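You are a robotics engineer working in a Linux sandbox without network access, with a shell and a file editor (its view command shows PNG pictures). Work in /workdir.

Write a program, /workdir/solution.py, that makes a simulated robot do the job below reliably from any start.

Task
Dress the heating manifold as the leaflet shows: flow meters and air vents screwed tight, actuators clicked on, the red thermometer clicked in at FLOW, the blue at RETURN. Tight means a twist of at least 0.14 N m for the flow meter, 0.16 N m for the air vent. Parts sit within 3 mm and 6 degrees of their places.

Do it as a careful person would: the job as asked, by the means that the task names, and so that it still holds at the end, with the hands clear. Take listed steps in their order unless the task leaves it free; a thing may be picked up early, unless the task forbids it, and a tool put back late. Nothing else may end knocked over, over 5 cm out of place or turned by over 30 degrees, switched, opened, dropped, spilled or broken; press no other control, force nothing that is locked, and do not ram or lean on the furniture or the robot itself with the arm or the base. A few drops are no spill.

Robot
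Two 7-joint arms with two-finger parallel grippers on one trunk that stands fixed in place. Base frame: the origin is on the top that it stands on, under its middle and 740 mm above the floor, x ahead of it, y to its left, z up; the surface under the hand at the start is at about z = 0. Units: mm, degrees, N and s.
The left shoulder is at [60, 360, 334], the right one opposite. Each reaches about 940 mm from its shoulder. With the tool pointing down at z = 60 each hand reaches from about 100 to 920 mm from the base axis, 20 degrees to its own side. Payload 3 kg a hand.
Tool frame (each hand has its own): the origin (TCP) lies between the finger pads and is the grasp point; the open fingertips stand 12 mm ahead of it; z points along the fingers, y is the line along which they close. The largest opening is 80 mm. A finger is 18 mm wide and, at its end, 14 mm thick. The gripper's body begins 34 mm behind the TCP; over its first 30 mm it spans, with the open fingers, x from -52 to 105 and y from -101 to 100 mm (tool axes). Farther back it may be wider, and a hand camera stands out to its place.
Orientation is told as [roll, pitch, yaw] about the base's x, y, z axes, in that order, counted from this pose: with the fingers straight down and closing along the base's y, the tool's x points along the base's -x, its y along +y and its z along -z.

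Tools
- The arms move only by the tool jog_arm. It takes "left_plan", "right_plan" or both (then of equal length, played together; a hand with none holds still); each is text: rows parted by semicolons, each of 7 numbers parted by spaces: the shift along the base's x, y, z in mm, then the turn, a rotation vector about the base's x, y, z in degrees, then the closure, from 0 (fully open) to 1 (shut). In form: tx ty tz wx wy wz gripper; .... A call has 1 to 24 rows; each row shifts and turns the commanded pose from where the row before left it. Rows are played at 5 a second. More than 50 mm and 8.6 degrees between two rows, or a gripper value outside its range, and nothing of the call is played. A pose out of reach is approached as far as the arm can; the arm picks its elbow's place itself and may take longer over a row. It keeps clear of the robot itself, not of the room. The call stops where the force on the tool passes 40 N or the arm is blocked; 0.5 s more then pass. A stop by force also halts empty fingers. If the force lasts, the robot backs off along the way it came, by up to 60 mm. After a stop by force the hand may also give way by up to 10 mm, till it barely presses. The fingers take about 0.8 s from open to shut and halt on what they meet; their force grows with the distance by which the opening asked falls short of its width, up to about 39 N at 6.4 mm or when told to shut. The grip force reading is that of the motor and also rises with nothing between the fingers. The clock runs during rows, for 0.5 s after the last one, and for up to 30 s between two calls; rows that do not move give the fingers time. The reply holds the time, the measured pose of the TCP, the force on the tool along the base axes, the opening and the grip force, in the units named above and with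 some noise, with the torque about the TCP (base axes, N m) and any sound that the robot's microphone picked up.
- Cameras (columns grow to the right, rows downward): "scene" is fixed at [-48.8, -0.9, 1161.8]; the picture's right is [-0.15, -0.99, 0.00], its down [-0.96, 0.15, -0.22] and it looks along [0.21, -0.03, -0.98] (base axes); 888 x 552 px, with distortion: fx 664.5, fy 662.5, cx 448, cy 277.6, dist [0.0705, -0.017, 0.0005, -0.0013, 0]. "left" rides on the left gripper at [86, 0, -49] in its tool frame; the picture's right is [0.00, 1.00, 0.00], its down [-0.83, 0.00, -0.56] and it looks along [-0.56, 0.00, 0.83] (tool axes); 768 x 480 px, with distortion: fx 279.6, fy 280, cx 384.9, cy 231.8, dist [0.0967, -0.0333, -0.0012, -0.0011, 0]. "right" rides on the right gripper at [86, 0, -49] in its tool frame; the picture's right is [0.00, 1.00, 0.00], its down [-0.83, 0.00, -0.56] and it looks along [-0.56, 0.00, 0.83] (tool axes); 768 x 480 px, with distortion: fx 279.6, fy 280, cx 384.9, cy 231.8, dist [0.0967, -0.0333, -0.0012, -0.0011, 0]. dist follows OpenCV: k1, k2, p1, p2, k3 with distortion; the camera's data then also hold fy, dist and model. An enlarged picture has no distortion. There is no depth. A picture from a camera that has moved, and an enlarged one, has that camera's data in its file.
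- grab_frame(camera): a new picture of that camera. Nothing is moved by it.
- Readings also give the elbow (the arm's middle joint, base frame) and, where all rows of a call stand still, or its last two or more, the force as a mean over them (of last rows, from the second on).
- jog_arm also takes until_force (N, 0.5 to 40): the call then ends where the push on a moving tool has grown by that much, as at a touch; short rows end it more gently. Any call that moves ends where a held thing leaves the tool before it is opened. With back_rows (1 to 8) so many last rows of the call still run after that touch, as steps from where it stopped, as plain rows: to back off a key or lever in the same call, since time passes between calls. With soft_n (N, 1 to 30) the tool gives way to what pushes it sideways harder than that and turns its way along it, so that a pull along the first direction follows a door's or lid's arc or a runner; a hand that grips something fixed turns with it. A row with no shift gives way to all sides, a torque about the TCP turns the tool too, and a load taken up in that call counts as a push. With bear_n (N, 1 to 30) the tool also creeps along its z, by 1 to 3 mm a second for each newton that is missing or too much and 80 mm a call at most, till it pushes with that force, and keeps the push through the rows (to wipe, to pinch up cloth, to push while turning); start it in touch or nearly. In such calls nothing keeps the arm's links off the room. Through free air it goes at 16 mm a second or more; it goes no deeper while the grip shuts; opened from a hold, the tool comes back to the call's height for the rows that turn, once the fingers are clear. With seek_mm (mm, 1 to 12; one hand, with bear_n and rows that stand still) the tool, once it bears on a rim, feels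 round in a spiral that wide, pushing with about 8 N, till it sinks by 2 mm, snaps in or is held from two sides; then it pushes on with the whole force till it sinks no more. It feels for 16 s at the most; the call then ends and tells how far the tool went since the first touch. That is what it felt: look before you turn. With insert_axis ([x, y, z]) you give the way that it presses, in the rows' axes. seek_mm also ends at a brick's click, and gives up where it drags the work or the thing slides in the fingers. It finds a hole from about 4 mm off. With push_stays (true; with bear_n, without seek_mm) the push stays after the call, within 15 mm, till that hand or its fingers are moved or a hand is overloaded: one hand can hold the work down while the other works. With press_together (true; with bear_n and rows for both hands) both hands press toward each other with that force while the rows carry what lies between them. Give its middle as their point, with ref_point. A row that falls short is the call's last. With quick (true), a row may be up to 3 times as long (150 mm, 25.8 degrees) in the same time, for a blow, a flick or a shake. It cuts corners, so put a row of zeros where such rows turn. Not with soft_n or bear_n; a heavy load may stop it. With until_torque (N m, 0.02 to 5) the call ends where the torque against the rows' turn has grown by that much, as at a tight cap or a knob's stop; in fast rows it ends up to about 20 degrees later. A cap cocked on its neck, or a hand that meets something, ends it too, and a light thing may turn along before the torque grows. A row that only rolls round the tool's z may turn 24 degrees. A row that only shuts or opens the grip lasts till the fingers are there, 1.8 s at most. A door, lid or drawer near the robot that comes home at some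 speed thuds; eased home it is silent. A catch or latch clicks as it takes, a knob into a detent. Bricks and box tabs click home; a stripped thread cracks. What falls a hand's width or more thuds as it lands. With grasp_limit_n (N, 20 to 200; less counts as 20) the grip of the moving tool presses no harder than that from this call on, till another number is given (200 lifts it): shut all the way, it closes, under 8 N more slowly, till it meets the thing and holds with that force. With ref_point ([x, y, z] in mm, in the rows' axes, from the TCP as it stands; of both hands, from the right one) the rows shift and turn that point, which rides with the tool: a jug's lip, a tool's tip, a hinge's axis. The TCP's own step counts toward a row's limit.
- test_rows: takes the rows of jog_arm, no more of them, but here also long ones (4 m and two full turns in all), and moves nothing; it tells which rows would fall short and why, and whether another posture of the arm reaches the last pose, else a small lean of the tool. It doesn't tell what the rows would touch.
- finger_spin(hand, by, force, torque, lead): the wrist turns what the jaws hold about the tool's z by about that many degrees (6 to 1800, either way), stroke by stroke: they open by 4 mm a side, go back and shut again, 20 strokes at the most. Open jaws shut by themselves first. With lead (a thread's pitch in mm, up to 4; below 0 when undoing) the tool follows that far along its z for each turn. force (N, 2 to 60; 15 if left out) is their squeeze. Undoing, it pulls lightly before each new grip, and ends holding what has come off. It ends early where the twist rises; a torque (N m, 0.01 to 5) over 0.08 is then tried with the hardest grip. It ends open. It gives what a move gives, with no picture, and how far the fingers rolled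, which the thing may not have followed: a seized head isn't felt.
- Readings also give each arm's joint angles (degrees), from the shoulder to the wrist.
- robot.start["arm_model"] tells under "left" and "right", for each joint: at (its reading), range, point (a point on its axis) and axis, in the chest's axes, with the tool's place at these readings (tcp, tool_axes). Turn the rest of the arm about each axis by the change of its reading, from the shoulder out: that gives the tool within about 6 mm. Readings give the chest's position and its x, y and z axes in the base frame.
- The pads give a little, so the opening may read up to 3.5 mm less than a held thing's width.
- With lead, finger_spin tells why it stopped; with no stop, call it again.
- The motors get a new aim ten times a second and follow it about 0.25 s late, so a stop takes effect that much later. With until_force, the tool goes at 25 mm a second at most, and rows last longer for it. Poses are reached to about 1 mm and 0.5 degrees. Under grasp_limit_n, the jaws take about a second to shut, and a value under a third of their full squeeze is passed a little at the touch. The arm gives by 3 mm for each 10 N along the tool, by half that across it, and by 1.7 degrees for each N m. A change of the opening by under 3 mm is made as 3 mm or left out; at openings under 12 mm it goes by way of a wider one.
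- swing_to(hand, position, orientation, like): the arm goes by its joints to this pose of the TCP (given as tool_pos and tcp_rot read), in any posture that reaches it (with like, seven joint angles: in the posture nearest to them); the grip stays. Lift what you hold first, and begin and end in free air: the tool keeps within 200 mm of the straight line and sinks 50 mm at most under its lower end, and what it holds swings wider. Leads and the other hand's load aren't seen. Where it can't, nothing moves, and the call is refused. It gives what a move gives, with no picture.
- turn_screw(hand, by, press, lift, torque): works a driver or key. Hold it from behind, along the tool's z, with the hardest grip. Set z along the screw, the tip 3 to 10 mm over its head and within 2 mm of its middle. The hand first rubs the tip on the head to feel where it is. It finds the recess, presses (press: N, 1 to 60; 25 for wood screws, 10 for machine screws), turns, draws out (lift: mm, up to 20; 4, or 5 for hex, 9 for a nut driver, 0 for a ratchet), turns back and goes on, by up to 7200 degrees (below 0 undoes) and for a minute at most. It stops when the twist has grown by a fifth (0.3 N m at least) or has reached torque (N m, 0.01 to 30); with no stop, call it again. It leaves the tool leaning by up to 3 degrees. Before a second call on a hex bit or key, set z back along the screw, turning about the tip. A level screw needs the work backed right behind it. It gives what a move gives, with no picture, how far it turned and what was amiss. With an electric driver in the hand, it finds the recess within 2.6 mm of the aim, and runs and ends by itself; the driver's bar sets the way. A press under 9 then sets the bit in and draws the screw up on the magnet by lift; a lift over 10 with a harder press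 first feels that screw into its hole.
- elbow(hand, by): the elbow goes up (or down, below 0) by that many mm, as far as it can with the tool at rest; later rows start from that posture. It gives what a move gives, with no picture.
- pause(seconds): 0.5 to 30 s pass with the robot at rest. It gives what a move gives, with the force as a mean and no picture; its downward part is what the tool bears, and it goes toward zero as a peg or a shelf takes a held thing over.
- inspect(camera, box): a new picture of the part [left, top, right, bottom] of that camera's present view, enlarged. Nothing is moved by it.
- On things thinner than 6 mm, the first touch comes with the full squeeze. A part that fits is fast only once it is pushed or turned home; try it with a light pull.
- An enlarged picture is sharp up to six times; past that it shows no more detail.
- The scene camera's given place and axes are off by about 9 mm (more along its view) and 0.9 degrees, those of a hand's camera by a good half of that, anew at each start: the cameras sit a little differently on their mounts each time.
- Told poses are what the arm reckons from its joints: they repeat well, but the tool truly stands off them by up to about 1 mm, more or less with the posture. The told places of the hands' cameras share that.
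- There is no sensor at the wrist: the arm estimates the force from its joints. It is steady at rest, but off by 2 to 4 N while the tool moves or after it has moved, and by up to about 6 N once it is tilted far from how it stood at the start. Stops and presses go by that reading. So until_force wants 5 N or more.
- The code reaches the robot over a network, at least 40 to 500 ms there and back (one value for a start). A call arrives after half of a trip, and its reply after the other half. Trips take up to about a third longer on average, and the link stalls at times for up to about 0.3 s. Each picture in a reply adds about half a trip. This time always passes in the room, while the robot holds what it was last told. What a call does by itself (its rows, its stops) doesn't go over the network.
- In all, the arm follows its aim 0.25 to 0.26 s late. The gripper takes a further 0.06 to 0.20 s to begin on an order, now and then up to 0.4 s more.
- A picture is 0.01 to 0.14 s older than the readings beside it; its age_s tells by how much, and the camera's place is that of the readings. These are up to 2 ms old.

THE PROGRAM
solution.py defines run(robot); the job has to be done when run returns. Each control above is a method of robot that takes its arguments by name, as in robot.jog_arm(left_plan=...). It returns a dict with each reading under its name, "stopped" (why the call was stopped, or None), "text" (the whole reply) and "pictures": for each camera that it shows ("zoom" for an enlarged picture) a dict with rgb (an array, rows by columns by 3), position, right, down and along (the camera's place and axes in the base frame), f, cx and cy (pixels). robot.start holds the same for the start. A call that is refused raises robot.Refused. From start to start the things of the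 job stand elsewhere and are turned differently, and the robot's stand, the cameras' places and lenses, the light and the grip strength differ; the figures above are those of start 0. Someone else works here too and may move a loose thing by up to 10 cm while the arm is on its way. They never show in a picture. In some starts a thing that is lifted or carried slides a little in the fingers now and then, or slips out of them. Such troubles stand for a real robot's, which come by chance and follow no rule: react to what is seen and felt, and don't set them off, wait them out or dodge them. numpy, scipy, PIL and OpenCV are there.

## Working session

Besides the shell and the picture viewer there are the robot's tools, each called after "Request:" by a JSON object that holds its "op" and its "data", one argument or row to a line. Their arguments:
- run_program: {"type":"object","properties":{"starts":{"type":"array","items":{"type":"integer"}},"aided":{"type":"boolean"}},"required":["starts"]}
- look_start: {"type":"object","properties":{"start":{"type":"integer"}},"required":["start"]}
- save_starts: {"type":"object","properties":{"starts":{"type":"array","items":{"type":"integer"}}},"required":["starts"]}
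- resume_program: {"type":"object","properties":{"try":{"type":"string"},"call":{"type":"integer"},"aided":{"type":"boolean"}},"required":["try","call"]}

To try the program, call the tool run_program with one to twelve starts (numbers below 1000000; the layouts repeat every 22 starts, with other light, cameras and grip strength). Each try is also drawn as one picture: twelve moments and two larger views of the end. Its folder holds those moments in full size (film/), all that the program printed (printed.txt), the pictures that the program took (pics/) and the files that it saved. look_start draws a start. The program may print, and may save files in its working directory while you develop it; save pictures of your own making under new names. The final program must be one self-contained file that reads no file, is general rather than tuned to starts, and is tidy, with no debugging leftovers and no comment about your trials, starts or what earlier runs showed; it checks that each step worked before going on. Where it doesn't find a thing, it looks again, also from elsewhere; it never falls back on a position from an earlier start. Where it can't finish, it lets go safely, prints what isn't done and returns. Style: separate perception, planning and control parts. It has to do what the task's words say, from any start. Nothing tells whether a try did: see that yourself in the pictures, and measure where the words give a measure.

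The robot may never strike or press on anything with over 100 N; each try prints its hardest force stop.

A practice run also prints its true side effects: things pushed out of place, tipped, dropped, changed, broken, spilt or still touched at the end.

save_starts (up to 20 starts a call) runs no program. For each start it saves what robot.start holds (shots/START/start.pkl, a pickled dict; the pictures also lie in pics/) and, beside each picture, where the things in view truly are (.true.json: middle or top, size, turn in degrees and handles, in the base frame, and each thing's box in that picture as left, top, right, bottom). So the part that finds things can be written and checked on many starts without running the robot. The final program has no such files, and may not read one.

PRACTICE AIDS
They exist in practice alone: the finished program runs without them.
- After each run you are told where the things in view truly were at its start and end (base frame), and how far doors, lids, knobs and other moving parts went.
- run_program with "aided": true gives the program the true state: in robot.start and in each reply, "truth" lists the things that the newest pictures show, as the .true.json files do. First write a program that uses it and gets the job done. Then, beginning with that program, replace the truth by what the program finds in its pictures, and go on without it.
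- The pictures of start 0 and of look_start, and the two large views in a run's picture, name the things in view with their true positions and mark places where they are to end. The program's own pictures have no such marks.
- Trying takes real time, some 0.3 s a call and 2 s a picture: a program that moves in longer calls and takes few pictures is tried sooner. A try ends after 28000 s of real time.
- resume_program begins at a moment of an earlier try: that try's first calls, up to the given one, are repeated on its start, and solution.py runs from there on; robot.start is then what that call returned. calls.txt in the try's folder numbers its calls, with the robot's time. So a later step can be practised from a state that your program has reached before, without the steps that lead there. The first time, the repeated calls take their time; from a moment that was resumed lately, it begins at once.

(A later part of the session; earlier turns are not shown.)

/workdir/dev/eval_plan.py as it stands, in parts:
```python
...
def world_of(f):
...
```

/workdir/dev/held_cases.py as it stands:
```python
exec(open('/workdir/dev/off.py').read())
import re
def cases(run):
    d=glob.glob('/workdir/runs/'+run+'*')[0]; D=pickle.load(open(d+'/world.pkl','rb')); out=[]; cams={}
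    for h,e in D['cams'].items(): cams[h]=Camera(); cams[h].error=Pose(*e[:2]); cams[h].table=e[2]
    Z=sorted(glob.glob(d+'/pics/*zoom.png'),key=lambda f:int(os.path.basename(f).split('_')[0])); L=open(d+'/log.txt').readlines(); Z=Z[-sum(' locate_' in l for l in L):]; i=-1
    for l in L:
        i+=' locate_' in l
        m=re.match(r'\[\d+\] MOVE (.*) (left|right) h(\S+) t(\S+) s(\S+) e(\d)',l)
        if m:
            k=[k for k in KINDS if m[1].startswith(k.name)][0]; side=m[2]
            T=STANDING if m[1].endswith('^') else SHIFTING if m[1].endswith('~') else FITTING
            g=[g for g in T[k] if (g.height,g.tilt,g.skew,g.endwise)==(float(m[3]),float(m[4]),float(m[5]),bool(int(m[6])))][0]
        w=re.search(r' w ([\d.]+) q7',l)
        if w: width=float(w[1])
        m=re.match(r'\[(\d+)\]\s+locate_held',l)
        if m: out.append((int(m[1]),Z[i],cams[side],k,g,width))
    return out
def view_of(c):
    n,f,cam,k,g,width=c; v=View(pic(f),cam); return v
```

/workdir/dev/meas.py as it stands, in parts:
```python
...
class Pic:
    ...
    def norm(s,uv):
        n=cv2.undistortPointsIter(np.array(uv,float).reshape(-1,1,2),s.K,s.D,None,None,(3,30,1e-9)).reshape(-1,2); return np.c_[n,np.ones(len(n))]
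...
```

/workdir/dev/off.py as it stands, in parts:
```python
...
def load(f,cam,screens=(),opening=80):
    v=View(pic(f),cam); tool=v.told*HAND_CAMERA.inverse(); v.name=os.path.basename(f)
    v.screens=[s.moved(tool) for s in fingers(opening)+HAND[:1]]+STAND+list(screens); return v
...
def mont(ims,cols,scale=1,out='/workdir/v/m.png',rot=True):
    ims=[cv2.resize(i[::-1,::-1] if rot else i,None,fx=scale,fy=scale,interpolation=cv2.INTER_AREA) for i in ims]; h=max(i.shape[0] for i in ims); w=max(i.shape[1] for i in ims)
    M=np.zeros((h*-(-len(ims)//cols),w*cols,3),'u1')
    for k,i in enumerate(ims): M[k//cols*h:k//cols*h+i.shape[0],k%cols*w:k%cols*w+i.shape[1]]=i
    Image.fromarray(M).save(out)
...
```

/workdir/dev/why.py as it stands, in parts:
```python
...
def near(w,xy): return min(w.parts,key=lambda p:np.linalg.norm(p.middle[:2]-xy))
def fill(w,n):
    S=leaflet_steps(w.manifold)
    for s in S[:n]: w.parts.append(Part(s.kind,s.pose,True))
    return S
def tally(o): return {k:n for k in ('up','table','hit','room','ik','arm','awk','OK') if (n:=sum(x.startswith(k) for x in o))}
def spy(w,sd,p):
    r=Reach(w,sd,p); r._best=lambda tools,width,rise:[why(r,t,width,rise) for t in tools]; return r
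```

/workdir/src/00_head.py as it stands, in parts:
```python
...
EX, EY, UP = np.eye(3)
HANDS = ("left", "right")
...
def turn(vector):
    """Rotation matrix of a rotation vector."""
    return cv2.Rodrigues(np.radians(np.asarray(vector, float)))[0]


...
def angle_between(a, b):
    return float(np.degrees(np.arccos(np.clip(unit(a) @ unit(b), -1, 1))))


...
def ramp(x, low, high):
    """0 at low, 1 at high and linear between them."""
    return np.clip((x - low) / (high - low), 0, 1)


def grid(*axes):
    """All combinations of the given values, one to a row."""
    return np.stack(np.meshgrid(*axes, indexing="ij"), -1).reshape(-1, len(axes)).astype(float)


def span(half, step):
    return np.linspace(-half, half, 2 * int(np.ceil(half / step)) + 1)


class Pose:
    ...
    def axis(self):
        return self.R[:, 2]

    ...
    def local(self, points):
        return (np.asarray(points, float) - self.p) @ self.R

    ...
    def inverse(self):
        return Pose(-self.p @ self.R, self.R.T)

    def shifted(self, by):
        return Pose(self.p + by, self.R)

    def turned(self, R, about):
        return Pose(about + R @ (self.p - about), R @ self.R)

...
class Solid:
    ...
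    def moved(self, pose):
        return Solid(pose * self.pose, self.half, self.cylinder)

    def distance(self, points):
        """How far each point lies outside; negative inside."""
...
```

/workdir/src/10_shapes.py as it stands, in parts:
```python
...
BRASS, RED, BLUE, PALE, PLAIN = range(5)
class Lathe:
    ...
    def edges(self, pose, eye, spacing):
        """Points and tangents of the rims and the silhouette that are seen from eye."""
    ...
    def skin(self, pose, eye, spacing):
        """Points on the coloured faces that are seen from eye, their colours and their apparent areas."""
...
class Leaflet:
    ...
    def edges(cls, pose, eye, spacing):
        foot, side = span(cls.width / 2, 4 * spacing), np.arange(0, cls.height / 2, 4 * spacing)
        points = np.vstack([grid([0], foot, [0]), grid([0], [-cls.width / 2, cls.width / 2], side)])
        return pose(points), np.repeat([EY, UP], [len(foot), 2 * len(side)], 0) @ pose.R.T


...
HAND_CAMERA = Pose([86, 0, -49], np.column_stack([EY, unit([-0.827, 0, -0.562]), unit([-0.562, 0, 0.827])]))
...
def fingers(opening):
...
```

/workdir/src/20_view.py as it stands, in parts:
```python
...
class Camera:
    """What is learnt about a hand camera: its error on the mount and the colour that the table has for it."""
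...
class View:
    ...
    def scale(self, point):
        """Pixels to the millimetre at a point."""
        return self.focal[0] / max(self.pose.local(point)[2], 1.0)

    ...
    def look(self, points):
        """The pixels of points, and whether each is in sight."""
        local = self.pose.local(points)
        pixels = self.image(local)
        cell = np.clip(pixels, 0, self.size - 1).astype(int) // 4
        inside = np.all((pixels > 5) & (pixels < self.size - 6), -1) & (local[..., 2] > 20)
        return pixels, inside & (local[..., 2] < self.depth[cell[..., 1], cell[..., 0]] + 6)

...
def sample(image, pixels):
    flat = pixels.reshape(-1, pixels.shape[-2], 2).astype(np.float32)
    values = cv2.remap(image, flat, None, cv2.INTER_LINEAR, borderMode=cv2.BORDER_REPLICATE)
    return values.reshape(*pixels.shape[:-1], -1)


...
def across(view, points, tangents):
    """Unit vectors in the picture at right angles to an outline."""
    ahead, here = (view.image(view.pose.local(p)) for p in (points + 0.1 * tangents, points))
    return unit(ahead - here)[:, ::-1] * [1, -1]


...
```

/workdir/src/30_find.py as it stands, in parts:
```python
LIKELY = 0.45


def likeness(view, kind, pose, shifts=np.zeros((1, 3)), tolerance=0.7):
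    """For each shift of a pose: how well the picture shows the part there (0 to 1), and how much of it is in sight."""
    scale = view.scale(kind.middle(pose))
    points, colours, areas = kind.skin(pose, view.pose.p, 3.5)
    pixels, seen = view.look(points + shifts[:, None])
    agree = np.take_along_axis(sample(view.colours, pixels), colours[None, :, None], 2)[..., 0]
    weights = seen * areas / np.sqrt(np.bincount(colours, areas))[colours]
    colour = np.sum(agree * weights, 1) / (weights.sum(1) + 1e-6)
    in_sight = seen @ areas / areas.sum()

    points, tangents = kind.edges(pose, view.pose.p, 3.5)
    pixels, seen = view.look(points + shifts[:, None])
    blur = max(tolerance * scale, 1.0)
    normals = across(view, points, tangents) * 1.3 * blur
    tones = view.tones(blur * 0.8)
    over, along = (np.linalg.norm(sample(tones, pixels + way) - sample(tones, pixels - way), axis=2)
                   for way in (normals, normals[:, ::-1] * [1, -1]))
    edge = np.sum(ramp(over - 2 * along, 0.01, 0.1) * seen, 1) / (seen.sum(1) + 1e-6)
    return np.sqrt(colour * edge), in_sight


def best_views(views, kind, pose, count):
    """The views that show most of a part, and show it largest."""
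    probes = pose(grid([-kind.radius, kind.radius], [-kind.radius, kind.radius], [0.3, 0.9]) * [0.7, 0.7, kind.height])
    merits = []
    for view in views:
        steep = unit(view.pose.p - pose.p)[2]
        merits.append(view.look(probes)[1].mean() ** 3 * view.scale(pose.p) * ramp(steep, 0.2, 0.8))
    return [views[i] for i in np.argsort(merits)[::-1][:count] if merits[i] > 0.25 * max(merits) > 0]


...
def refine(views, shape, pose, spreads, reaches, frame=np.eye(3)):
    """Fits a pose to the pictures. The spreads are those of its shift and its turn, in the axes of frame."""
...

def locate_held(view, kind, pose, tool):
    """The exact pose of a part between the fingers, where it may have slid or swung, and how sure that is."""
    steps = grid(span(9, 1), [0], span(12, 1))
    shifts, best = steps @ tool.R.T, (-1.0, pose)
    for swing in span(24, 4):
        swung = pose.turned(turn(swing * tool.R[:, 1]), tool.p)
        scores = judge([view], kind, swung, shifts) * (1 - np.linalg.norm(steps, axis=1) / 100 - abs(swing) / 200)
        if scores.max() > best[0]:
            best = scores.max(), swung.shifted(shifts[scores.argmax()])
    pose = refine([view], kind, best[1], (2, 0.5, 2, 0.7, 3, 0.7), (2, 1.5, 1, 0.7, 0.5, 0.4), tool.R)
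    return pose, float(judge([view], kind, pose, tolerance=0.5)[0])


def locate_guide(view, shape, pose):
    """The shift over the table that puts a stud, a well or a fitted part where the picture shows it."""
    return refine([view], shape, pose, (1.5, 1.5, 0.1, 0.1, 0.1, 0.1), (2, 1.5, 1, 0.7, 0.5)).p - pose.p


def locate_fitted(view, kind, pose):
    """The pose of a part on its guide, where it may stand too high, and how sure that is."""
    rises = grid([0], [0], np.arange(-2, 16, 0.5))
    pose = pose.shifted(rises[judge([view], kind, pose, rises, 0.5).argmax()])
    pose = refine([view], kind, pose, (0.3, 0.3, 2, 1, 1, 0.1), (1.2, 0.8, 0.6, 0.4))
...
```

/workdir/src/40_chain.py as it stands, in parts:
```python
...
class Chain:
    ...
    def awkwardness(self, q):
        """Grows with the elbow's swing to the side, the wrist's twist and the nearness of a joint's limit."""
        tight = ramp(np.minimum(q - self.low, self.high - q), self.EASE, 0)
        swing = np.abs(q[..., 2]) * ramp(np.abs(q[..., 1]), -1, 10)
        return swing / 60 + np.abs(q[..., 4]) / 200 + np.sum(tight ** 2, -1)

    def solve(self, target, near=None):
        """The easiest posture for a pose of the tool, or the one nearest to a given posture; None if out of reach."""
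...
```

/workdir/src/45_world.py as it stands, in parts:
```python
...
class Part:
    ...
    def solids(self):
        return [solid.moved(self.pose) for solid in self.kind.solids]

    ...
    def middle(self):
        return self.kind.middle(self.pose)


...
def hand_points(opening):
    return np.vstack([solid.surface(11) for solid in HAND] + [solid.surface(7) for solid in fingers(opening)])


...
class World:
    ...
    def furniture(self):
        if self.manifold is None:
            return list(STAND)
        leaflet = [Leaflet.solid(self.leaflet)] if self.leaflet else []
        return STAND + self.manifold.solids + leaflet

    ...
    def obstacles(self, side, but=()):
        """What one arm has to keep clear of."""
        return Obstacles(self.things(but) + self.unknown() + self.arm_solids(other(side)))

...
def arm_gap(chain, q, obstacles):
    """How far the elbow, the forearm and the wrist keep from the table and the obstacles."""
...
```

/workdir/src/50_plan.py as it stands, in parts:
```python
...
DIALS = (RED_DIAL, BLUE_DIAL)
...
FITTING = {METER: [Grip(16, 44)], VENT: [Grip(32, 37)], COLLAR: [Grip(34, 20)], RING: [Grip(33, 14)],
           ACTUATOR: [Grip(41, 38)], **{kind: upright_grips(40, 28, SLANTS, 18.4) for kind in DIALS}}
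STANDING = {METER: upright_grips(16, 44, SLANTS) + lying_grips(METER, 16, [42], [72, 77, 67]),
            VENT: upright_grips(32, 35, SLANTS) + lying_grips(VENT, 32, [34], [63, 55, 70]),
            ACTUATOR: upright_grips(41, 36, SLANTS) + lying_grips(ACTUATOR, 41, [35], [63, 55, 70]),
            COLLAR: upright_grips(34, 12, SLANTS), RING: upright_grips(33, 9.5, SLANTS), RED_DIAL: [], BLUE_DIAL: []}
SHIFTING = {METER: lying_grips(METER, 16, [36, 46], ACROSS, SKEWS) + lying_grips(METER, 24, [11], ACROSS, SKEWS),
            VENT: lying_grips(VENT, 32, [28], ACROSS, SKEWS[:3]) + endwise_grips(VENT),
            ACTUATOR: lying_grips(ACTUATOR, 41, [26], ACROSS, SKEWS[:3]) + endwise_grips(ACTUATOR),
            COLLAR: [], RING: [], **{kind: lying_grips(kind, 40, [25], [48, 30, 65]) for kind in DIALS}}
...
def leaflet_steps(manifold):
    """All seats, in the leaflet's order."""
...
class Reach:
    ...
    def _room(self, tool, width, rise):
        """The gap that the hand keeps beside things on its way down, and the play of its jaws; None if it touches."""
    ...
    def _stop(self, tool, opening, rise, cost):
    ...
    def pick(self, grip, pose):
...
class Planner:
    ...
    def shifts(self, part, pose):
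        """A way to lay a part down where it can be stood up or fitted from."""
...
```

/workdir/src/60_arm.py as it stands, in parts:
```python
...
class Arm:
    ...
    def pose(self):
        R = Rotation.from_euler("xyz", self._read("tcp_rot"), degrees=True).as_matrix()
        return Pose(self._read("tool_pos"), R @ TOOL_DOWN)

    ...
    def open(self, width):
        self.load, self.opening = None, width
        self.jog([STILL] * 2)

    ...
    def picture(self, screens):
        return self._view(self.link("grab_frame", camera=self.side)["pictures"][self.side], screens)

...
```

```bash
cd /workdir; python3 - <<'E'
p='src/30_find.py'; s=open(p).read()
a=s.index('def likeness('); b=s.index('def best_views(')
s=s[:a]+'''def colour_match(view, kind, pose, shifts):
    """For each shift of a pose: how well the part's faces have their colours, and how much of them is in sight."""
    points, colours, areas = kind.skin(pose, view.pose.p, 3.5)
    pixels, seen = view.look(points + shifts[:, None])
    agree = np.take_along_axis(sample(view.colours, pixels), colours[None, :, None], 2)[..., 0]
    weights = seen * areas / np.sqrt(np.bincount(colours, areas))[colours]
    return np.sum(agree * weights, 1) / (weights.sum(1) + 1e-6), seen @ areas / areas.sum()


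def edge_match(view, kind, pose, shifts, tolerance):
    """For each shift of a pose: how much of the part's outline lies on edges of the picture."""
    points, tangents = kind.edges(pose, view.pose.p, 3.5)
    pixels, seen = view.look(points + shifts[:, None])
    blur = max(tolerance * view.scale(kind.middle(pose)), 1.0)
    normals = across(view, points, tangents) * 1.3 * blur
    tones = view.tones(blur * 0.8)
    over, along = (np.linalg.norm(sample(tones, pixels + way) - sample(tones, pixels - way), axis=2)
                   for way in (normals, normals[:, ::-1] * [1, -1]))
    return np.sum(ramp(over - 2 * along, 0.01, 0.1) * seen, 1) / (seen.sum(1) + 1e-6)


def likeness(view, kind, pose, shifts=IN_PLACE, tolerance=0.7):
    """For each shift of a pose: how well the picture shows the part there (0 to 1), and how much of it is in sight."""
    colour, in_sight = colour_match(view, kind, pose, shifts)
    return np.sqrt(colour * edge_match(view, kind, pose, shifts, tolerance)), in_sight


'''+s[b:]
s=s.replace('LIKELY = 0.45\n','LIKELY = 0.45\nIN_PLACE = np.zeros((1, 3))\n').replace('shifts=np.zeros((1, 3))','shifts=IN_PLACE')
open(p,'w').write(s)
E
cat > /tmp/e.py <<'E'
exec(open('/workdir/dev/held_cases.py').read())
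for c in cases('024'):
    n,f,cam,k,g,width=c; v=view_of(c); tool=v.told*HAND_CAMERA.inverse(); v.screens=[s.moved(tool) for s in fingers(width)]
    P=tool*g.held; sh=grid(span(2,1),span(1,1),span(2,1))@tool.R.T; P=P.shifted(sh[edge_match(v,k,P,sh,.7).argmax()])
    Q=refine([v],k,P,(2,.5,2,.7,3,.7),(2,1.5,1,.7,.5,.4),tool.R)
    steps=grid(span(9,1),[0],span(12,1)); sh=steps@tool.R.T; far=(0,)
    for sw in span(24,4):
        S=Q.turned(turn(sw*tool.R[:,1]),tool.p); e=edge_match(v,k,S,sh,.7); e[(np.linalg.norm(steps,axis=1)<3)&(abs(sw)<9)]=0
        far=max(far,(e.max(),sw,*steps[e.argmax()]))
    print(n,k.name[:14].ljust(14),g.tilt,((k.middle(Q)-k.middle(tool*g.held))@tool.R).round(1),'ang %.1f'%angle_between(Q.axis,P.axis),'edge %.2f col %.2f'%(edge_match(v,k,Q,IN_PLACE,.7)[0],colour_match(v,k,Q,IN_PLACE)[0][0]),'far',np.round(far,2))
E
python3 /tmp/e.py
```

```text
63 air vent       90 [ 0.2 -0.2 -0.8] ang 0.5 edge 0.79 col 0.86 far [ 0.84  8.   -1.    0.    3.  ]
84 air vent       63 [ 0.3 -0.1 -0.6] ang 1.8 edge 0.91 col 0.93 far [ 0.89 -8.   -3.    0.    0.  ]
107 flow meter     72 [-0.3 -0.1  0.4] ang 0.3 edge 0.81 col 1.00 far [ 0.94  8.   -1.    0.    3.  ]
127 flow meter     0.0 [-0.3 -0.  -0.7] ang 0.4 edge 0.76 col 0.69 far [ 0.79  0.   -3.    0.    2.  ]
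169 flow meter     72 [0.9 0.3 0.6] ang 1.8 edge 0.84 col 1.00 far [ 0.9  4.  -2.   0.   3. ]
190 flow meter     0.0 [0.8 0.4 0.1] ang 0.2 edge 0.69 col 0.96 far [ 0.72  4.   -7.    0.    4.  ]
223 flow meter     90 [ 1.4 -0.4 -1.2] ang 0.5 edge 0.69 col 0.78 far [ 0.62  0.    3.    0.   -2.  ]
242 flow meter     72 [ 0.3  0.  -1. ] ang 0.6 edge 0.77 col 1.00 far [ 0.92  8.   -1.    0.    3.  ]
263 flow meter     0.0 [-0.6 -0.  -1.1] ang 0.2 edge 0.73 col 0.89 far [ 0.78  4.   -3.    0.    2.  ]
296 flow meter     -70 [ 1.5 -0.3 -0.9] ang 2.6 edge 0.80 col 0.99 far [ 0.73  4.   -1.    0.    3.  ]
315 flow meter     72 [ 0.2  0.1 -0.8] ang 0.9 edge 0.73 col 1.00 far [ 0.87  8.   -1.    0.    3.  ]
337 flow meter     0.0 [-0.4 -0.1 -0.8] ang 0.3 edge 0.72 col 0.91 far [ 0.78  4.   -3.    0.    2.  ]
372 air vent       0.0 [0.4 0.4 0.3] ang 0.7 edge 0.63 col 0.96 far [ 0.6  0.  -3.   0.   2. ]
411 air vent       0 [-0.4 -0.3 -0.6] ang 0.8 edge 0.64 col 0.99 far [ 0.63  0.   -3.    0.    2.  ]
434 air vent       0.0 [1.2 0.4 0.5] ang 0.7 edge 0.66 col 0.94 far [ 0.7  0.  -3.   0.   1. ]
467 locking collar 0.0 [-0.6 -0.  -0.5] ang 0.2 edge 0.76 col 0.97 far [ 0.78 -4.   -3.    0.    2.  ]
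485 locking collar 0.0 [ 0.3 -0.1  0.3] ang 0.3 edge 0.77 col 0.96 far [ 0.78 -4.   -3.    0.    2.  ]
505 locking collar 0.0 [-0.   0.5  1.4] ang 0.2 edge 0.77 col 0.93 far [ 0.79 -4.   -3.    0.    2.  ]
526 locking collar 45 [0.6 0.4 0.1] ang 2.0 edge 0.98 col 0.99 far [ 0.98  0.   -3.    0.    2.  ]
546 locking collar 0.0 [-0.1  0.4  0.5] ang 0.3 edge 0.82 col 0.95 far [ 0.81 -4.   -4.    0.    3.  ]
563 red thermomete 0 [-0.6  0.3  0.9] ang 0.7 edge 0.83 col 0.99 far [ 0.8 -4.  -4.   0.   2. ]
582 blue thermomet 0 [-0.3  0.4  1.4] ang 1.0 edge 0.86 col 0.82 far [ 0.84  0.   -4.    0.    2.  ]
601 adapter ring   0.0 [0.5 0.5 0.2] ang 0.1 edge 0.65 col 0.54 far [ 0.79 -4.   -3.    0.    2.  ]
624 adapter ring   0.0 [-0.2  0.5  0.4] ang 0.1 edge 0.68 col 0.41 far [ 0.69 -4.   -6.    0.    4.  ]
659 adapter ring   -15 [0.8 0.5 0. ] ang 0.3 edge 0.71 col 0.28 far [ 0.74  0.   -3.    0.    2.  ]
689 adapter ring   -15 [ 1.   0.5 -0. ] ang 0.2 edge 0.70 col 0.26 far [ 0.76  0.   -3.    0.    2.  ]
719 adapter ring   -15 [0.6 0.4 0. ] ang 0.4 edge 0.71 col 0.28 far [ 0.74 16.   -6.    0.    1.  ]
749 adapter ring   -15 [ 0.2  0.4 -0.3] ang 0.2 edge 0.75 col 0.29 far [ 0.77 16.   -9.    0.   10.  ]
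779 adapter ring   -15 [ 0.7  0.5 -0.3] ang 0.1 edge 0.73 col 0.27 far [ 0.77 16.   -9.    0.   10.  ]
809 adapter ring   -15 [ 0.5  0.4 -0.1] ang 0.5 edge 0.77 col 0.30 far [ 0.78 16.   -9.    0.   10.  ]
837 adapter ring   -15 [1.3 0.5 0.3] ang 0.5 edge 0.78 col 0.25 far [ 0.82  0.   -3.    0.    2.  ]
856 adapter ring   0.0 [-0.4  0.5  0.1] ang 0.2 edge 0.72 col 0.43 far [ 0.76 -4.   -3.    0.    2.  ]
880 adapter ring   -25 [-0.4  0.  -0.4] ang 0.1 edge 0.64 col 0.10 far [ 0.75  0.   -4.    0.    3.  ]
914 adapter ring   -25 [ 0.2  0.1 -0.7] ang 0.3 edge 0.66 col 0.14 far [ 0.75  0.   -7.    0.    5.  ]
948 adapter ring   -25 [-0.2  0.  -0.4] ang 0.1 edge 0.68 col 0.10 far [ 0.76  0.   -3.    0.    2.  ]
982 adapter ring   -25 [ 2.  -0.2  2.7] ang 0.1 edge 0.66 col 0.15 far [ 0.83 16.   -4.    0.    7.  ]
1016 adapter ring   -25 [-1.2 -0.2 -0.1] ang 0.2 edge 0.65 col 0.11 far [ 0.79  8.   -7.    0.    6.  ]
1050 adapter ring   -25 [-0.1 -0.1  0.8] ang 0.3 edge 0.68 col 0.15 far [ 0.8  8.  -6.   0.   6. ]
1084 adapter ring   -25 [-0.1 -0.1 -0.7] ang 0.2 edge 0.62 col 0.14 far [ 0.8  4.  -8.   0.   6. ]
1118 adapter ring   -25 [-1.2 -0.2  1.2] ang 2.5 edge 0.70 col 0.09 far [ 0.84  4.   -8.    0.    6.  ]
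1152 adapter ring   -25 [-0.3 -0.1 -0.4] ang 0.1 edge 0.61 col 0.14 far [ 0.83  4.   -8.    0.    6.  ]
1187 adapter ring   -25 [-0.5 -0.  -0.4] ang 0.0 edge 0.65 col 0.21 far [ 0.76 16.   -6.    0.    8.  ]
1221 adapter ring   -25 [-0.8 -0.  -0.8] ang 0.1 edge 0.64 col 0.22 far [ 0.79  8.   -5.    0.    5.  ]
1255 adapter ring   -25 [ 1.2 -0.   2.1] ang 0.2 edge 0.68 col 0.22 far [ 0.8 16.  -7.   0.   9. ]
```

```bash
cd /workdir; python3 - <<'E'
p='src/30_find.py'; s=open(p).read()
a=s.index('def edge_match('); b=s.index('def likeness(')
s=s[:a]+'''def edge_match(view, kind, pose, shifts, tolerance):
    """For each shift of a pose: how much of the part's outline lies on edges of the picture."""
    points, tangents = kind.edges(pose, view.pose.p, 3.5)
    pixels, seen = view.look(points + shifts[:, None])
    scale = view.scale(kind.middle(pose))
    blur = max(tolerance * scale, 1.0)
    normals = across(view, points, tangents) * 1.3 * blur
    tones = view.tones(blur * 0.8)
    over, along = (np.linalg.norm(sample(tones, pixels + way) - sample(tones, pixels - way), axis=2)
                   for way in (normals, normals[:, ::-1] * [1, -1]))
    flat = pixels[len(shifts) // 2] / scale
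    weights = seen / np.sum(ramp(np.linalg.norm(flat - flat[:, None], axis=2), 3, 0), 1)
    return np.sum(ramp(over - 2 * along, 0.01, 0.1) * weights, 1) / (weights.sum(1) + 1e-6)


'''+s[b:]
a=s.index('def locate_held('); b=s.index('def locate_guide(')
s=s[:a]+'''def locate_held(view, kind, pose, tool):
    """The exact pose of a part between the fingers, where it may have slid or swung, and how sure that is.
    A grey part is told by its outline alone, since what lies behind it is often grey as well."""

    def merit(candidate, shifts, tolerance):
        colour = 1.0 if kind.mark[0] == PALE else colour_match(view, kind, candidate, shifts)[0]
        slide = np.linalg.norm(kind.middle(candidate) + shifts - kind.middle(pose), axis=1)
        return (np.sqrt(colour) * edge_match(view, kind, candidate, shifts, tolerance)
                - slide / 80 - angle_between(candidate.axis, pose.axis) / 150)

    shifts, starts = grid(span(8, 1), [0], span(11, 1)) @ tool.R.T, []
    for swing in span(20, 5):
        swung = pose.turned(turn(swing * tool.R[:, 1]), tool.p)
        merits = merit(swung, shifts, 0.7)
        starts.append((merits.max(), swung.shifted(shifts[merits.argmax()])))
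    starts = [pose] + [start for _, start in sorted(starts, key=lambda entry: -entry[0])[:4]]
    fits = [refine([view], kind, start, (3, 0.7, 3, 0.7, 4, 0.7), (2, 1.5, 1, 0.7, 0.5, 0.4), tool.R) for start in starts]
    best = max(fits, key=lambda fitted: merit(fitted, IN_PLACE, 0.3)[0])
    return best, float(edge_match(view, kind, best, IN_PLACE, 0.4)[0])


'''+s[b:]
open(p,'w').write(s)
E
cat > dev/eval_held.py <<'E'
exec(open('/workdir/dev/held_cases.py').read())
from multiprocessing import Pool
def one(c):
    n,f,cam,k,g,width=c; v=view_of(c); tool=v.told*HAND_CAMERA.inverse(); v.screens=[s.moved(tool) for s in fingers(width)]
    P=tool*g.held; t0=time.time(); Q,s=locate_held(v,k,P,tool); t0=time.time()-t0
    o=f'{n} {k.name[:14]:14} {g.tilt:4} {((k.middle(Q)-k.middle(P))@tool.R).round(1)} a{angle_between(Q.axis,P.axis):.1f} s{s:.2f} {t0:.1f}s |'
    for dx,dz,sw in ((0,2.5,0),(0,5,0),(3,3,0),(-3,3,0),(0,3,7),(0,3,-7),(2,8,10)):
        R,s=locate_held(v,k,Q.turned(turn(-sw*tool.R[:,1]),tool.p).shifted(-tool.R@[dx,0,dz]),tool)
        e=np.linalg.norm(R.p-Q.p); a=angle_between(R.axis,Q.axis); o+=' .' if e<1 and a<2 else f' {e:.1f}/{a:.0f}/{s:.2f}'
    return o
with Pool(2) as p:
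    C=cases(sys.argv[1]); 
    for o in p.imap(one,[c for c in C if not (680<c[0]<830 or 900<c[0]<1200 and c[0]%4)] if sys.argv[1]=='024' else C): print(o)
E
python3 dev/eval_held.py 024
```

```text
63 air vent         90 [ 0.2 -0.2 -0.8] a0.5 s0.80 0.3s | . . . . . . .
84 air vent         63 [ 0.4 -0.1 -0.5] a1.5 s0.95 0.3s | . . . . . . .
107 flow meter       72 [-0.1 -0.1  0.3] a0.3 s0.92 0.3s | . . . . . . .
127 flow meter      0.0 [-0.4 -0.  -0.6] a0.4 s0.83 0.3s | . . . . . . .
169 flow meter       72 [1.  0.4 0.5] a1.8 s0.93 0.3s | . . . . . . .
190 flow meter      0.0 [0.8 0.4 0.1] a0.2 s0.80 0.3s | . . . . . . .
223 flow meter       90 [ 1.4 -0.4 -1.2] a0.5 s0.76 0.3s | . . . . . . .
242 flow meter       72 [ 0.2  0.  -1. ] a0.6 s0.86 0.3s | . . . . . . .
263 flow meter      0.0 [-0.6 -0.  -1.1] a0.2 s0.84 0.3s | . . . . . . .
296 flow meter      -70 [ 1.5 -0.3 -0.9] a2.7 s0.87 0.3s | . . . . . . .
315 flow meter       72 [ 0.4  0.1 -0.9] a0.9 s0.80 0.3s | . . . . . . .
337 flow meter      0.0 [-0.4 -0.1 -0.8] a0.3 s0.81 0.3s | . . . . . . .
372 air vent        0.0 [0.4 0.4 0.3] a0.7 s0.69 0.3s | . . . . . . .
411 air vent          0 [-0.4 -0.3 -0.6] a0.8 s0.70 0.3s | . . . . . . .
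434 air vent        0.0 [1.1 0.4 0.6] a0.7 s0.67 0.3s | . . . . . . .
467 locking collar  0.0 [-0.6 -0.  -0.5] a0.2 s0.86 0.3s | . . . . . . .
485 locking collar  0.0 [ 0.3 -0.1  0.3] a0.4 s0.83 0.3s | . . . . . . .
505 locking collar  0.0 [0.1 0.5 1.4] a0.2 s0.86 0.3s | . . . . . . .
526 locking collar   45 [0.6 0.4 0.1] a2.2 s0.96 0.3s | . . . . . . .
546 locking collar  0.0 [-0.1  0.4  0.5] a0.3 s0.91 0.3s | . . . . . . .
563 red thermomete    0 [-0.7  0.3  0.9] a0.8 s0.87 0.3s | . . . . . . .
582 blue thermomet    0 [-0.4  0.4  1.4] a1.1 s0.93 0.3s | . . . . . . .
601 adapter ring    0.0 [0.4 0.5 0.2] a0.1 s0.72 0.2s | . . . . . . .
624 adapter ring    0.0 [-0.2  0.5  0.4] a0.1 s0.71 0.2s | . . . . . . .
659 adapter ring    -15 [0.7 0.4 0.1] a0.3 s0.84 0.2s | . . . . . . .
837 adapter ring    -15 [1.2 0.4 0.3] a0.6 s0.86 0.2s | . . . . . . .
856 adapter ring    0.0 [-0.4  0.5  0.1] a0.1 s0.79 0.2s | . . . . . . .
880 adapter ring    -25 [-0.5 -0.1 -0.4] a0.0 s0.84 0.2s | . . . . . . 0.9/3/0.74
948 adapter ring    -25 [-0.3 -0.1 -0.4] a0.0 s0.87 0.2s | . . . . . . 1.1/3/0.76
1016 adapter ring    -25 [-1.3 -0.1 -0. ] a0.3 s0.80 0.2s | . . . . . 3.6/7/0.84 .
1084 adapter ring    -25 [-2.5  0.2  3. ] a6.7 s0.84 0.2s | 2.4/0/0.85 1.8/0/0.87 1.5/5/0.82 1.9/4/0.81 1.5/5/0.82 2.5/0/0.84 3.8/7/0.78
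1152 adapter ring    -25 [-0.9 -0.1  0.9] a2.8 s0.81 0.2s | 1.3/3/0.83 1.3/3/0.82 1.2/3/0.81 1.3/3/0.82 1.3/3/0.81 1.3/3/0.81 1.3/3/0.82
1221 adapter ring    -25 [-0.8 -0.1 -0.8] a0.1 s0.82 0.2s | . . . 1.2/3/0.82 . 0.8/3/0.81 .
1255 adapter ring    -25 [ 1.  -0.1  2.2] a0.1 s0.78 0.2s | . . . . . . .
```

```bash
cd /workdir; cat > /tmp/e.py <<'E'
exec(open('/workdir/dev/why.py').read())
def why(r,tool,width,rise):
    if tool.axis[2]>-.25: return 'up'
    P=tool(hand_points(round(width+5)))
    if P[:,2].min()<1: return 'table%.0f'%P[:,2].min()
    if r.obstacles.gap(P)<1:
        i=int(np.argmin([s.distance(P).min() for s in r.obstacles.solids])); D=r.obstacles.solids[i].distance(P); return 'hit%d@%s:%.0f'%(i,','.join('%d'%x for x in tool.local(P[D.argmin()])),D.min())
    if r._room(tool,width,rise) is None: return 'room'
    low=r.chain.solve(tool)
    if low is None: return 'ik'
    high=r.chain.solve(tool.shifted(rise*UP),low)
    if high is None or np.abs(high-low).max()>35: return 'ik2'
    gap=min(arm_gap(r.chain,q,r.obstacles) for q in (low,high)); aw=max(r.chain.awkwardness(q) for q in (low,high))
    if gap<8: return 'arm%.0f'%gap
    return ('awk%.1f'%aw+str(low.round().astype(int).tolist())) if aw>1.6 else 'OK%.1f'%r._stop(tool,width,rise,0).cost
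def case(n,xy,filled,keep=None):
    w=world_of(f'/workdir/dev/worlds/{n}.pkl'); p=near(w,xy); S=leaflet_steps(w.manifold); done={s.kind for s in S[:filled]}
    w.parts=[q for q in w.parts if q is p or q.kind not in done|{p.kind}]; fill(w,filled)
    print('=====',n,p.kind.name,p.middle,'local',w.manifold.pose.local(p.middle),'axis',p.pose.axis, 'leaflet',w.manifold.pose.local(w.leaflet.p))
    for T,tag in ((FITTING,'fit'),(STANDING,'stand'),(SHIFTING,'shift')):
        for g in T[p.kind]:
            if p.pose.axis[2]>.95 and (abs(g.tilt)>50 or g.endwise or tag=='shift'): continue
            if p.pose.axis[2]<.95 and p.kind not in DIALS and abs(g.tilt)<50 and not g.endwise: continue
            for sd in HANDS:
                o=[x for x in spy(w,sd,p).pick(g,p.pose) if x!='up']
                if all(x=='ik' for x in o): continue
                if len(o)>3:
                    t=tally(o); best=[x for x in o if x[:2] in('ar','aw','OK')]; best=sorted(best,key=lambda x:(x[:2]=='ar',abs(float(x[3:].split('[')[0]) if x[0]!='O' else 0)))[:1]
                    o=[t,best]
                print(tag,g.height,g.tilt,g.skew,'e'*g.endwise,sd[0],*o)
print({i:(s.pose.p.round().tolist()) for i,s in enumerate(world_of('/workdir/dev/worlds/5.pkl').furniture())})
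for a in eval(sys.argv[1]): case(*a)
E
cp /tmp/e.py dev/why2.py; python3 dev/why2.py "[(5,(124,-490),15),(16,(62,-239),15),(13,(463,14),11),(5,(456,-72),10)]" | cut -c1-200
```

```text
{0: [0.0, 0.0, 5.0], 1: [2.0, 0.0, 95.0], 2: [0.0, 0.0, 715.0], 3: [-4.0, 360.0, -15.0], 4: [-18.0, 360.0, 65.0], 5: [60.0, 360.0, 10.0], 6: [60.0, 360.0, 235.0], 7: [-4.0, -360.0, -15.0], 8: [-18.0, 
===== 5 adapter ring [ 124.14 -489.9     5.5 ] local [-161.4  -475.38    5.5 ] axis [0. 0. 1.] leaflet [241.53 -89.38   0.  ]
fit 14 0.0 0.0  l {'hit': 26, 'room': 10} []
fit 14 0.0 0.0  r {'hit': 26, 'ik': 10} []
stand 9.5 0 0.0  l {'hit': 26, 'room': 10} []
stand 9.5 0 0.0  r {'hit': 26, 'ik': 10} []
stand 9.5 15 0.0  l {'hit': 31, 'room': 1, 'ik': 4} []
stand 9.5 15 0.0  r {'hit': 31, 'room': 1, 'arm': 2, 'awk': 2} ['awk1.8[-31, 25, 0, 163, 138, -8, -159]']
stand 9.5 -15 0.0  l {'hit': 25, 'ik': 11} []
stand 9.5 -15 0.0  r {'hit': 25, 'arm': 5, 'awk': 6} ['awk1.8[-31, 25, 0, 163, 138, -8, 21]']
stand 9.5 25 0.0  l {'hit': 24, 'ik': 12} []
stand 9.5 25 0.0  r {'hit': 24, 'ik': 10, 'arm': 1, 'awk': 1} ['awk2.4[-37, 32, 6, 156, 143, -20, -164]']
stand 9.5 -25 0.0  l {'hit': 24, 'ik': 12} []
stand 9.5 -25 0.0  r {'hit': 24, 'ik': 10, 'arm': 1, 'awk': 1} ['awk2.4[-37, 32, 6, 156, 143, -20, 16]']
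stand 9.5 35 0.0  l {'hit': 23, 'ik': 13} []
stand 9.5 35 0.0  r {'hit': 23, 'ik': 7, 'arm': 3, 'awk': 3} ['awk2.5[46, 75, -64, 165, 82, 89, -54]']
stand 9.5 45 0.0  l {'hit': 25, 'room': 2, 'ik': 9} []
stand 9.5 45 0.0  r {'hit': 25, 'room': 2, 'ik': 7, 'arm': 2} ['arm5']
===== 16 adapter ring [  61.89 -239.09    5.5 ] local [-223.12 -274.76    5.5 ] axis [0. 0. 1.] leaflet [238.12 -92.99   0.  ]
fit 14 0.0 0.0  l {'hit': 36} []
fit 14 0.0 0.0  r {'hit': 36} []
stand 9.5 0 0.0  l {'hit': 36} []
stand 9.5 0 0.0  r {'hit': 36} []
stand 9.5 15 0.0  l {'hit': 36} []
stand 9.5 15 0.0  r {'hit': 36} []
stand 9.5 -15 0.0  l {'hit': 31, 'room': 5} []
stand 9.5 -15 0.0  r {'hit': 31, 'awk': 5} ['awk2.7[97, 25, 13, 164, 143, -9, 38]']
stand 9.5 25 0.0  l {'hit': 36} []
stand 9.5 25 0.0  r {'hit': 36} []
stand 9.5 -25 0.0  l {'hit': 31, 'arm': 5} ['arm-6']
stand 9.5 -25 0.0  r {'hit': 31, 'ik': 5} []
stand 9.5 35 0.0  l {'hit': 35, 'arm': 1} ['arm-21']
stand 9.5 35 0.0  r {'hit': 35, 'ik': 1} []
stand 9.5 45 0.0  l {'hit': 29, 'arm': 6, 'awk': 1} ['awk2.0[27, 65, 54, 121, -151, 33, -78]']
stand 9.5 45 0.0  r {'hit': 29, 'ik': 7} []
===== 13 blue thermometer [462.64  13.84  11.72] local [176.83  78.16  11.72] axis [-0.19  0.71  0.68] leaflet [234.99 -88.61   0.  ]
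fit 28 0 0.0  l table-20 hit15@10,80,-34:-13
fit 28 0 0.0  r table-20 hit15@10,80,-34:-13
fit 28 15 0.0  l hit15@0,-80,-34:-12 table-2
fit 28 15 0.0  r hit15@0,-80,-34:-12 table-2
fit 28 -15 0.0  l table-45 hit15@0,80,-34:-12
fit 28 -15 0.0  r table-45 hit15@0,80,-34:-12
fit 28 25 0.0  l hit19@-10,101,-33:-11 table-13
fit 28 25 0.0  r hit19@-10,101,-33:-11 table-13
fit 28 -25 0.0  l table-64 hit19@10,-101,-34:-11
fit 28 -25 0.0  r table-64 hit19@10,-101,-34:-11
fit 28 35 0.0  l hit19@-20,100,-34:-13
fit 28 35 0.0  r hit19@-20,100,-34:-13
fit 28 45 0.0  l hit19@-21,101,-34:-15
fit 28 45 0.0  r hit19@-21,101,-34:-15
shift 25 48 0  l hit19@-20,100,-34:-22
shift 25 48 0  r hit19@-20,100,-34:-22
shift 25 30 0  l hit19@-20,100,-34:-17
shift 25 30 0  r hit19@-20,100,-34:-17
shift 25 65 0  l hit19@-20,100,-34:-27
shift 25 65 0  r hit19@-20,100,-34:-27
===== 5 red thermometer [456.08 -72.12  10.55] local [171.05 -58.02  10.55] axis [ 0.01 -0.73  0.68] leaflet [241.53 -89.38   0.  ]
fit 28 0 0.0  l table-22 hit15@0,-80,-34:-15
fit 28 0 0.0  r table-22 hit15@0,-80,-34:-15
fit 28 15 0.0  l hit15@10,80,-34:-15 table-4
fit 28 15 0.0  r hit15@10,80,-34:-15 table-4
fit 28 -15 0.0  l table-48 hit15@-10,-80,-34:-15
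fit 28 -15 0.0  r table-48 hit15@-10,-80,-34:-15
fit 28 25 0.0  l hit15@20,80,-33:-15 table-15
fit 28 25 0.0  r hit15@20,80,-33:-15 table-15
fit 28 -25 0.0  l table-66 hit15@-21,-80,-33:-15
fit 28 -25 0.0  r table-66 hit15@-21,-80,-33:-15
fit 28 35 0.0  l hit15@21,80,-33:-11
fit 28 35 0.0  r hit15@21,80,-33:-11
fit 28 45 0.0  l hit49@-21,80,-80:-8
fit 28 45 0.0  r hit49@-21,80,-80:-8
shift 25 48 0  l hit15@-21,80,-33:-16
shift 25 48 0  r hit15@-21,80,-33:-16
shift 25 30 0  l hit15@0,80,-34:-16
shift 25 30 0  r hit15@0,80,-34:-16
shift 25 65 0  l hit15@-21,80,-33:-16
shift 25 65 0  r hit15@-21,80,-33:-16
```

```bash
cd /workdir; cat > dev/see.py <<'E'
# see.py start x y [r] : crops of survey pictures round a place
exec(open('/workdir/dev/off.py').read())
ims=[]
for a in eval(sys.argv[1]):
    n,x,y=a[:3]; r=a[3] if len(a)>3 else 110; D=pickle.load(open(f'/workdir/dev/worlds/{n}.pkl','rb')); c=np.array([x,y,15.]); V=[]
    d=D.get('run') or sorted(glob.glob(f'/workdir/runs/02[01]_start{n}')+glob.glob(f'/workdir/runs/019_start{n}'))[-1]
    for f in sorted(glob.glob(d+'/pics/*.png'))[:26]:
        if 'scene' in f: continue
        v=load(f,Camera()); u,seen=v.look(c[None])
        if seen[0] and np.all((u[0]>60)&(u[0]<v.size-60)): V.append((v.scale(c),v))
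    for _,v in sorted(V,key=lambda e:-e[0])[:3]:
        u=v.look(c[None])[0][0]; up=200/(r*v.scale(c)); A=np.array([[up,0,200-up*u[0]],[0,up,200-up*u[1]]])
        ims.append(cv2.warpAffine((255*(v.rgb/255.)**.8).astype('u1'),A,(400,400),flags=cv2.INTER_CUBIC))
mont(ims,3 if len(ims)<=9 else 6,scale=1 if len(ims)<=9 else .65)
E
python3 dev/see.py "[(13,463,14),(5,456,-72),(20,462,14)]"
```

```text
(no output)
```

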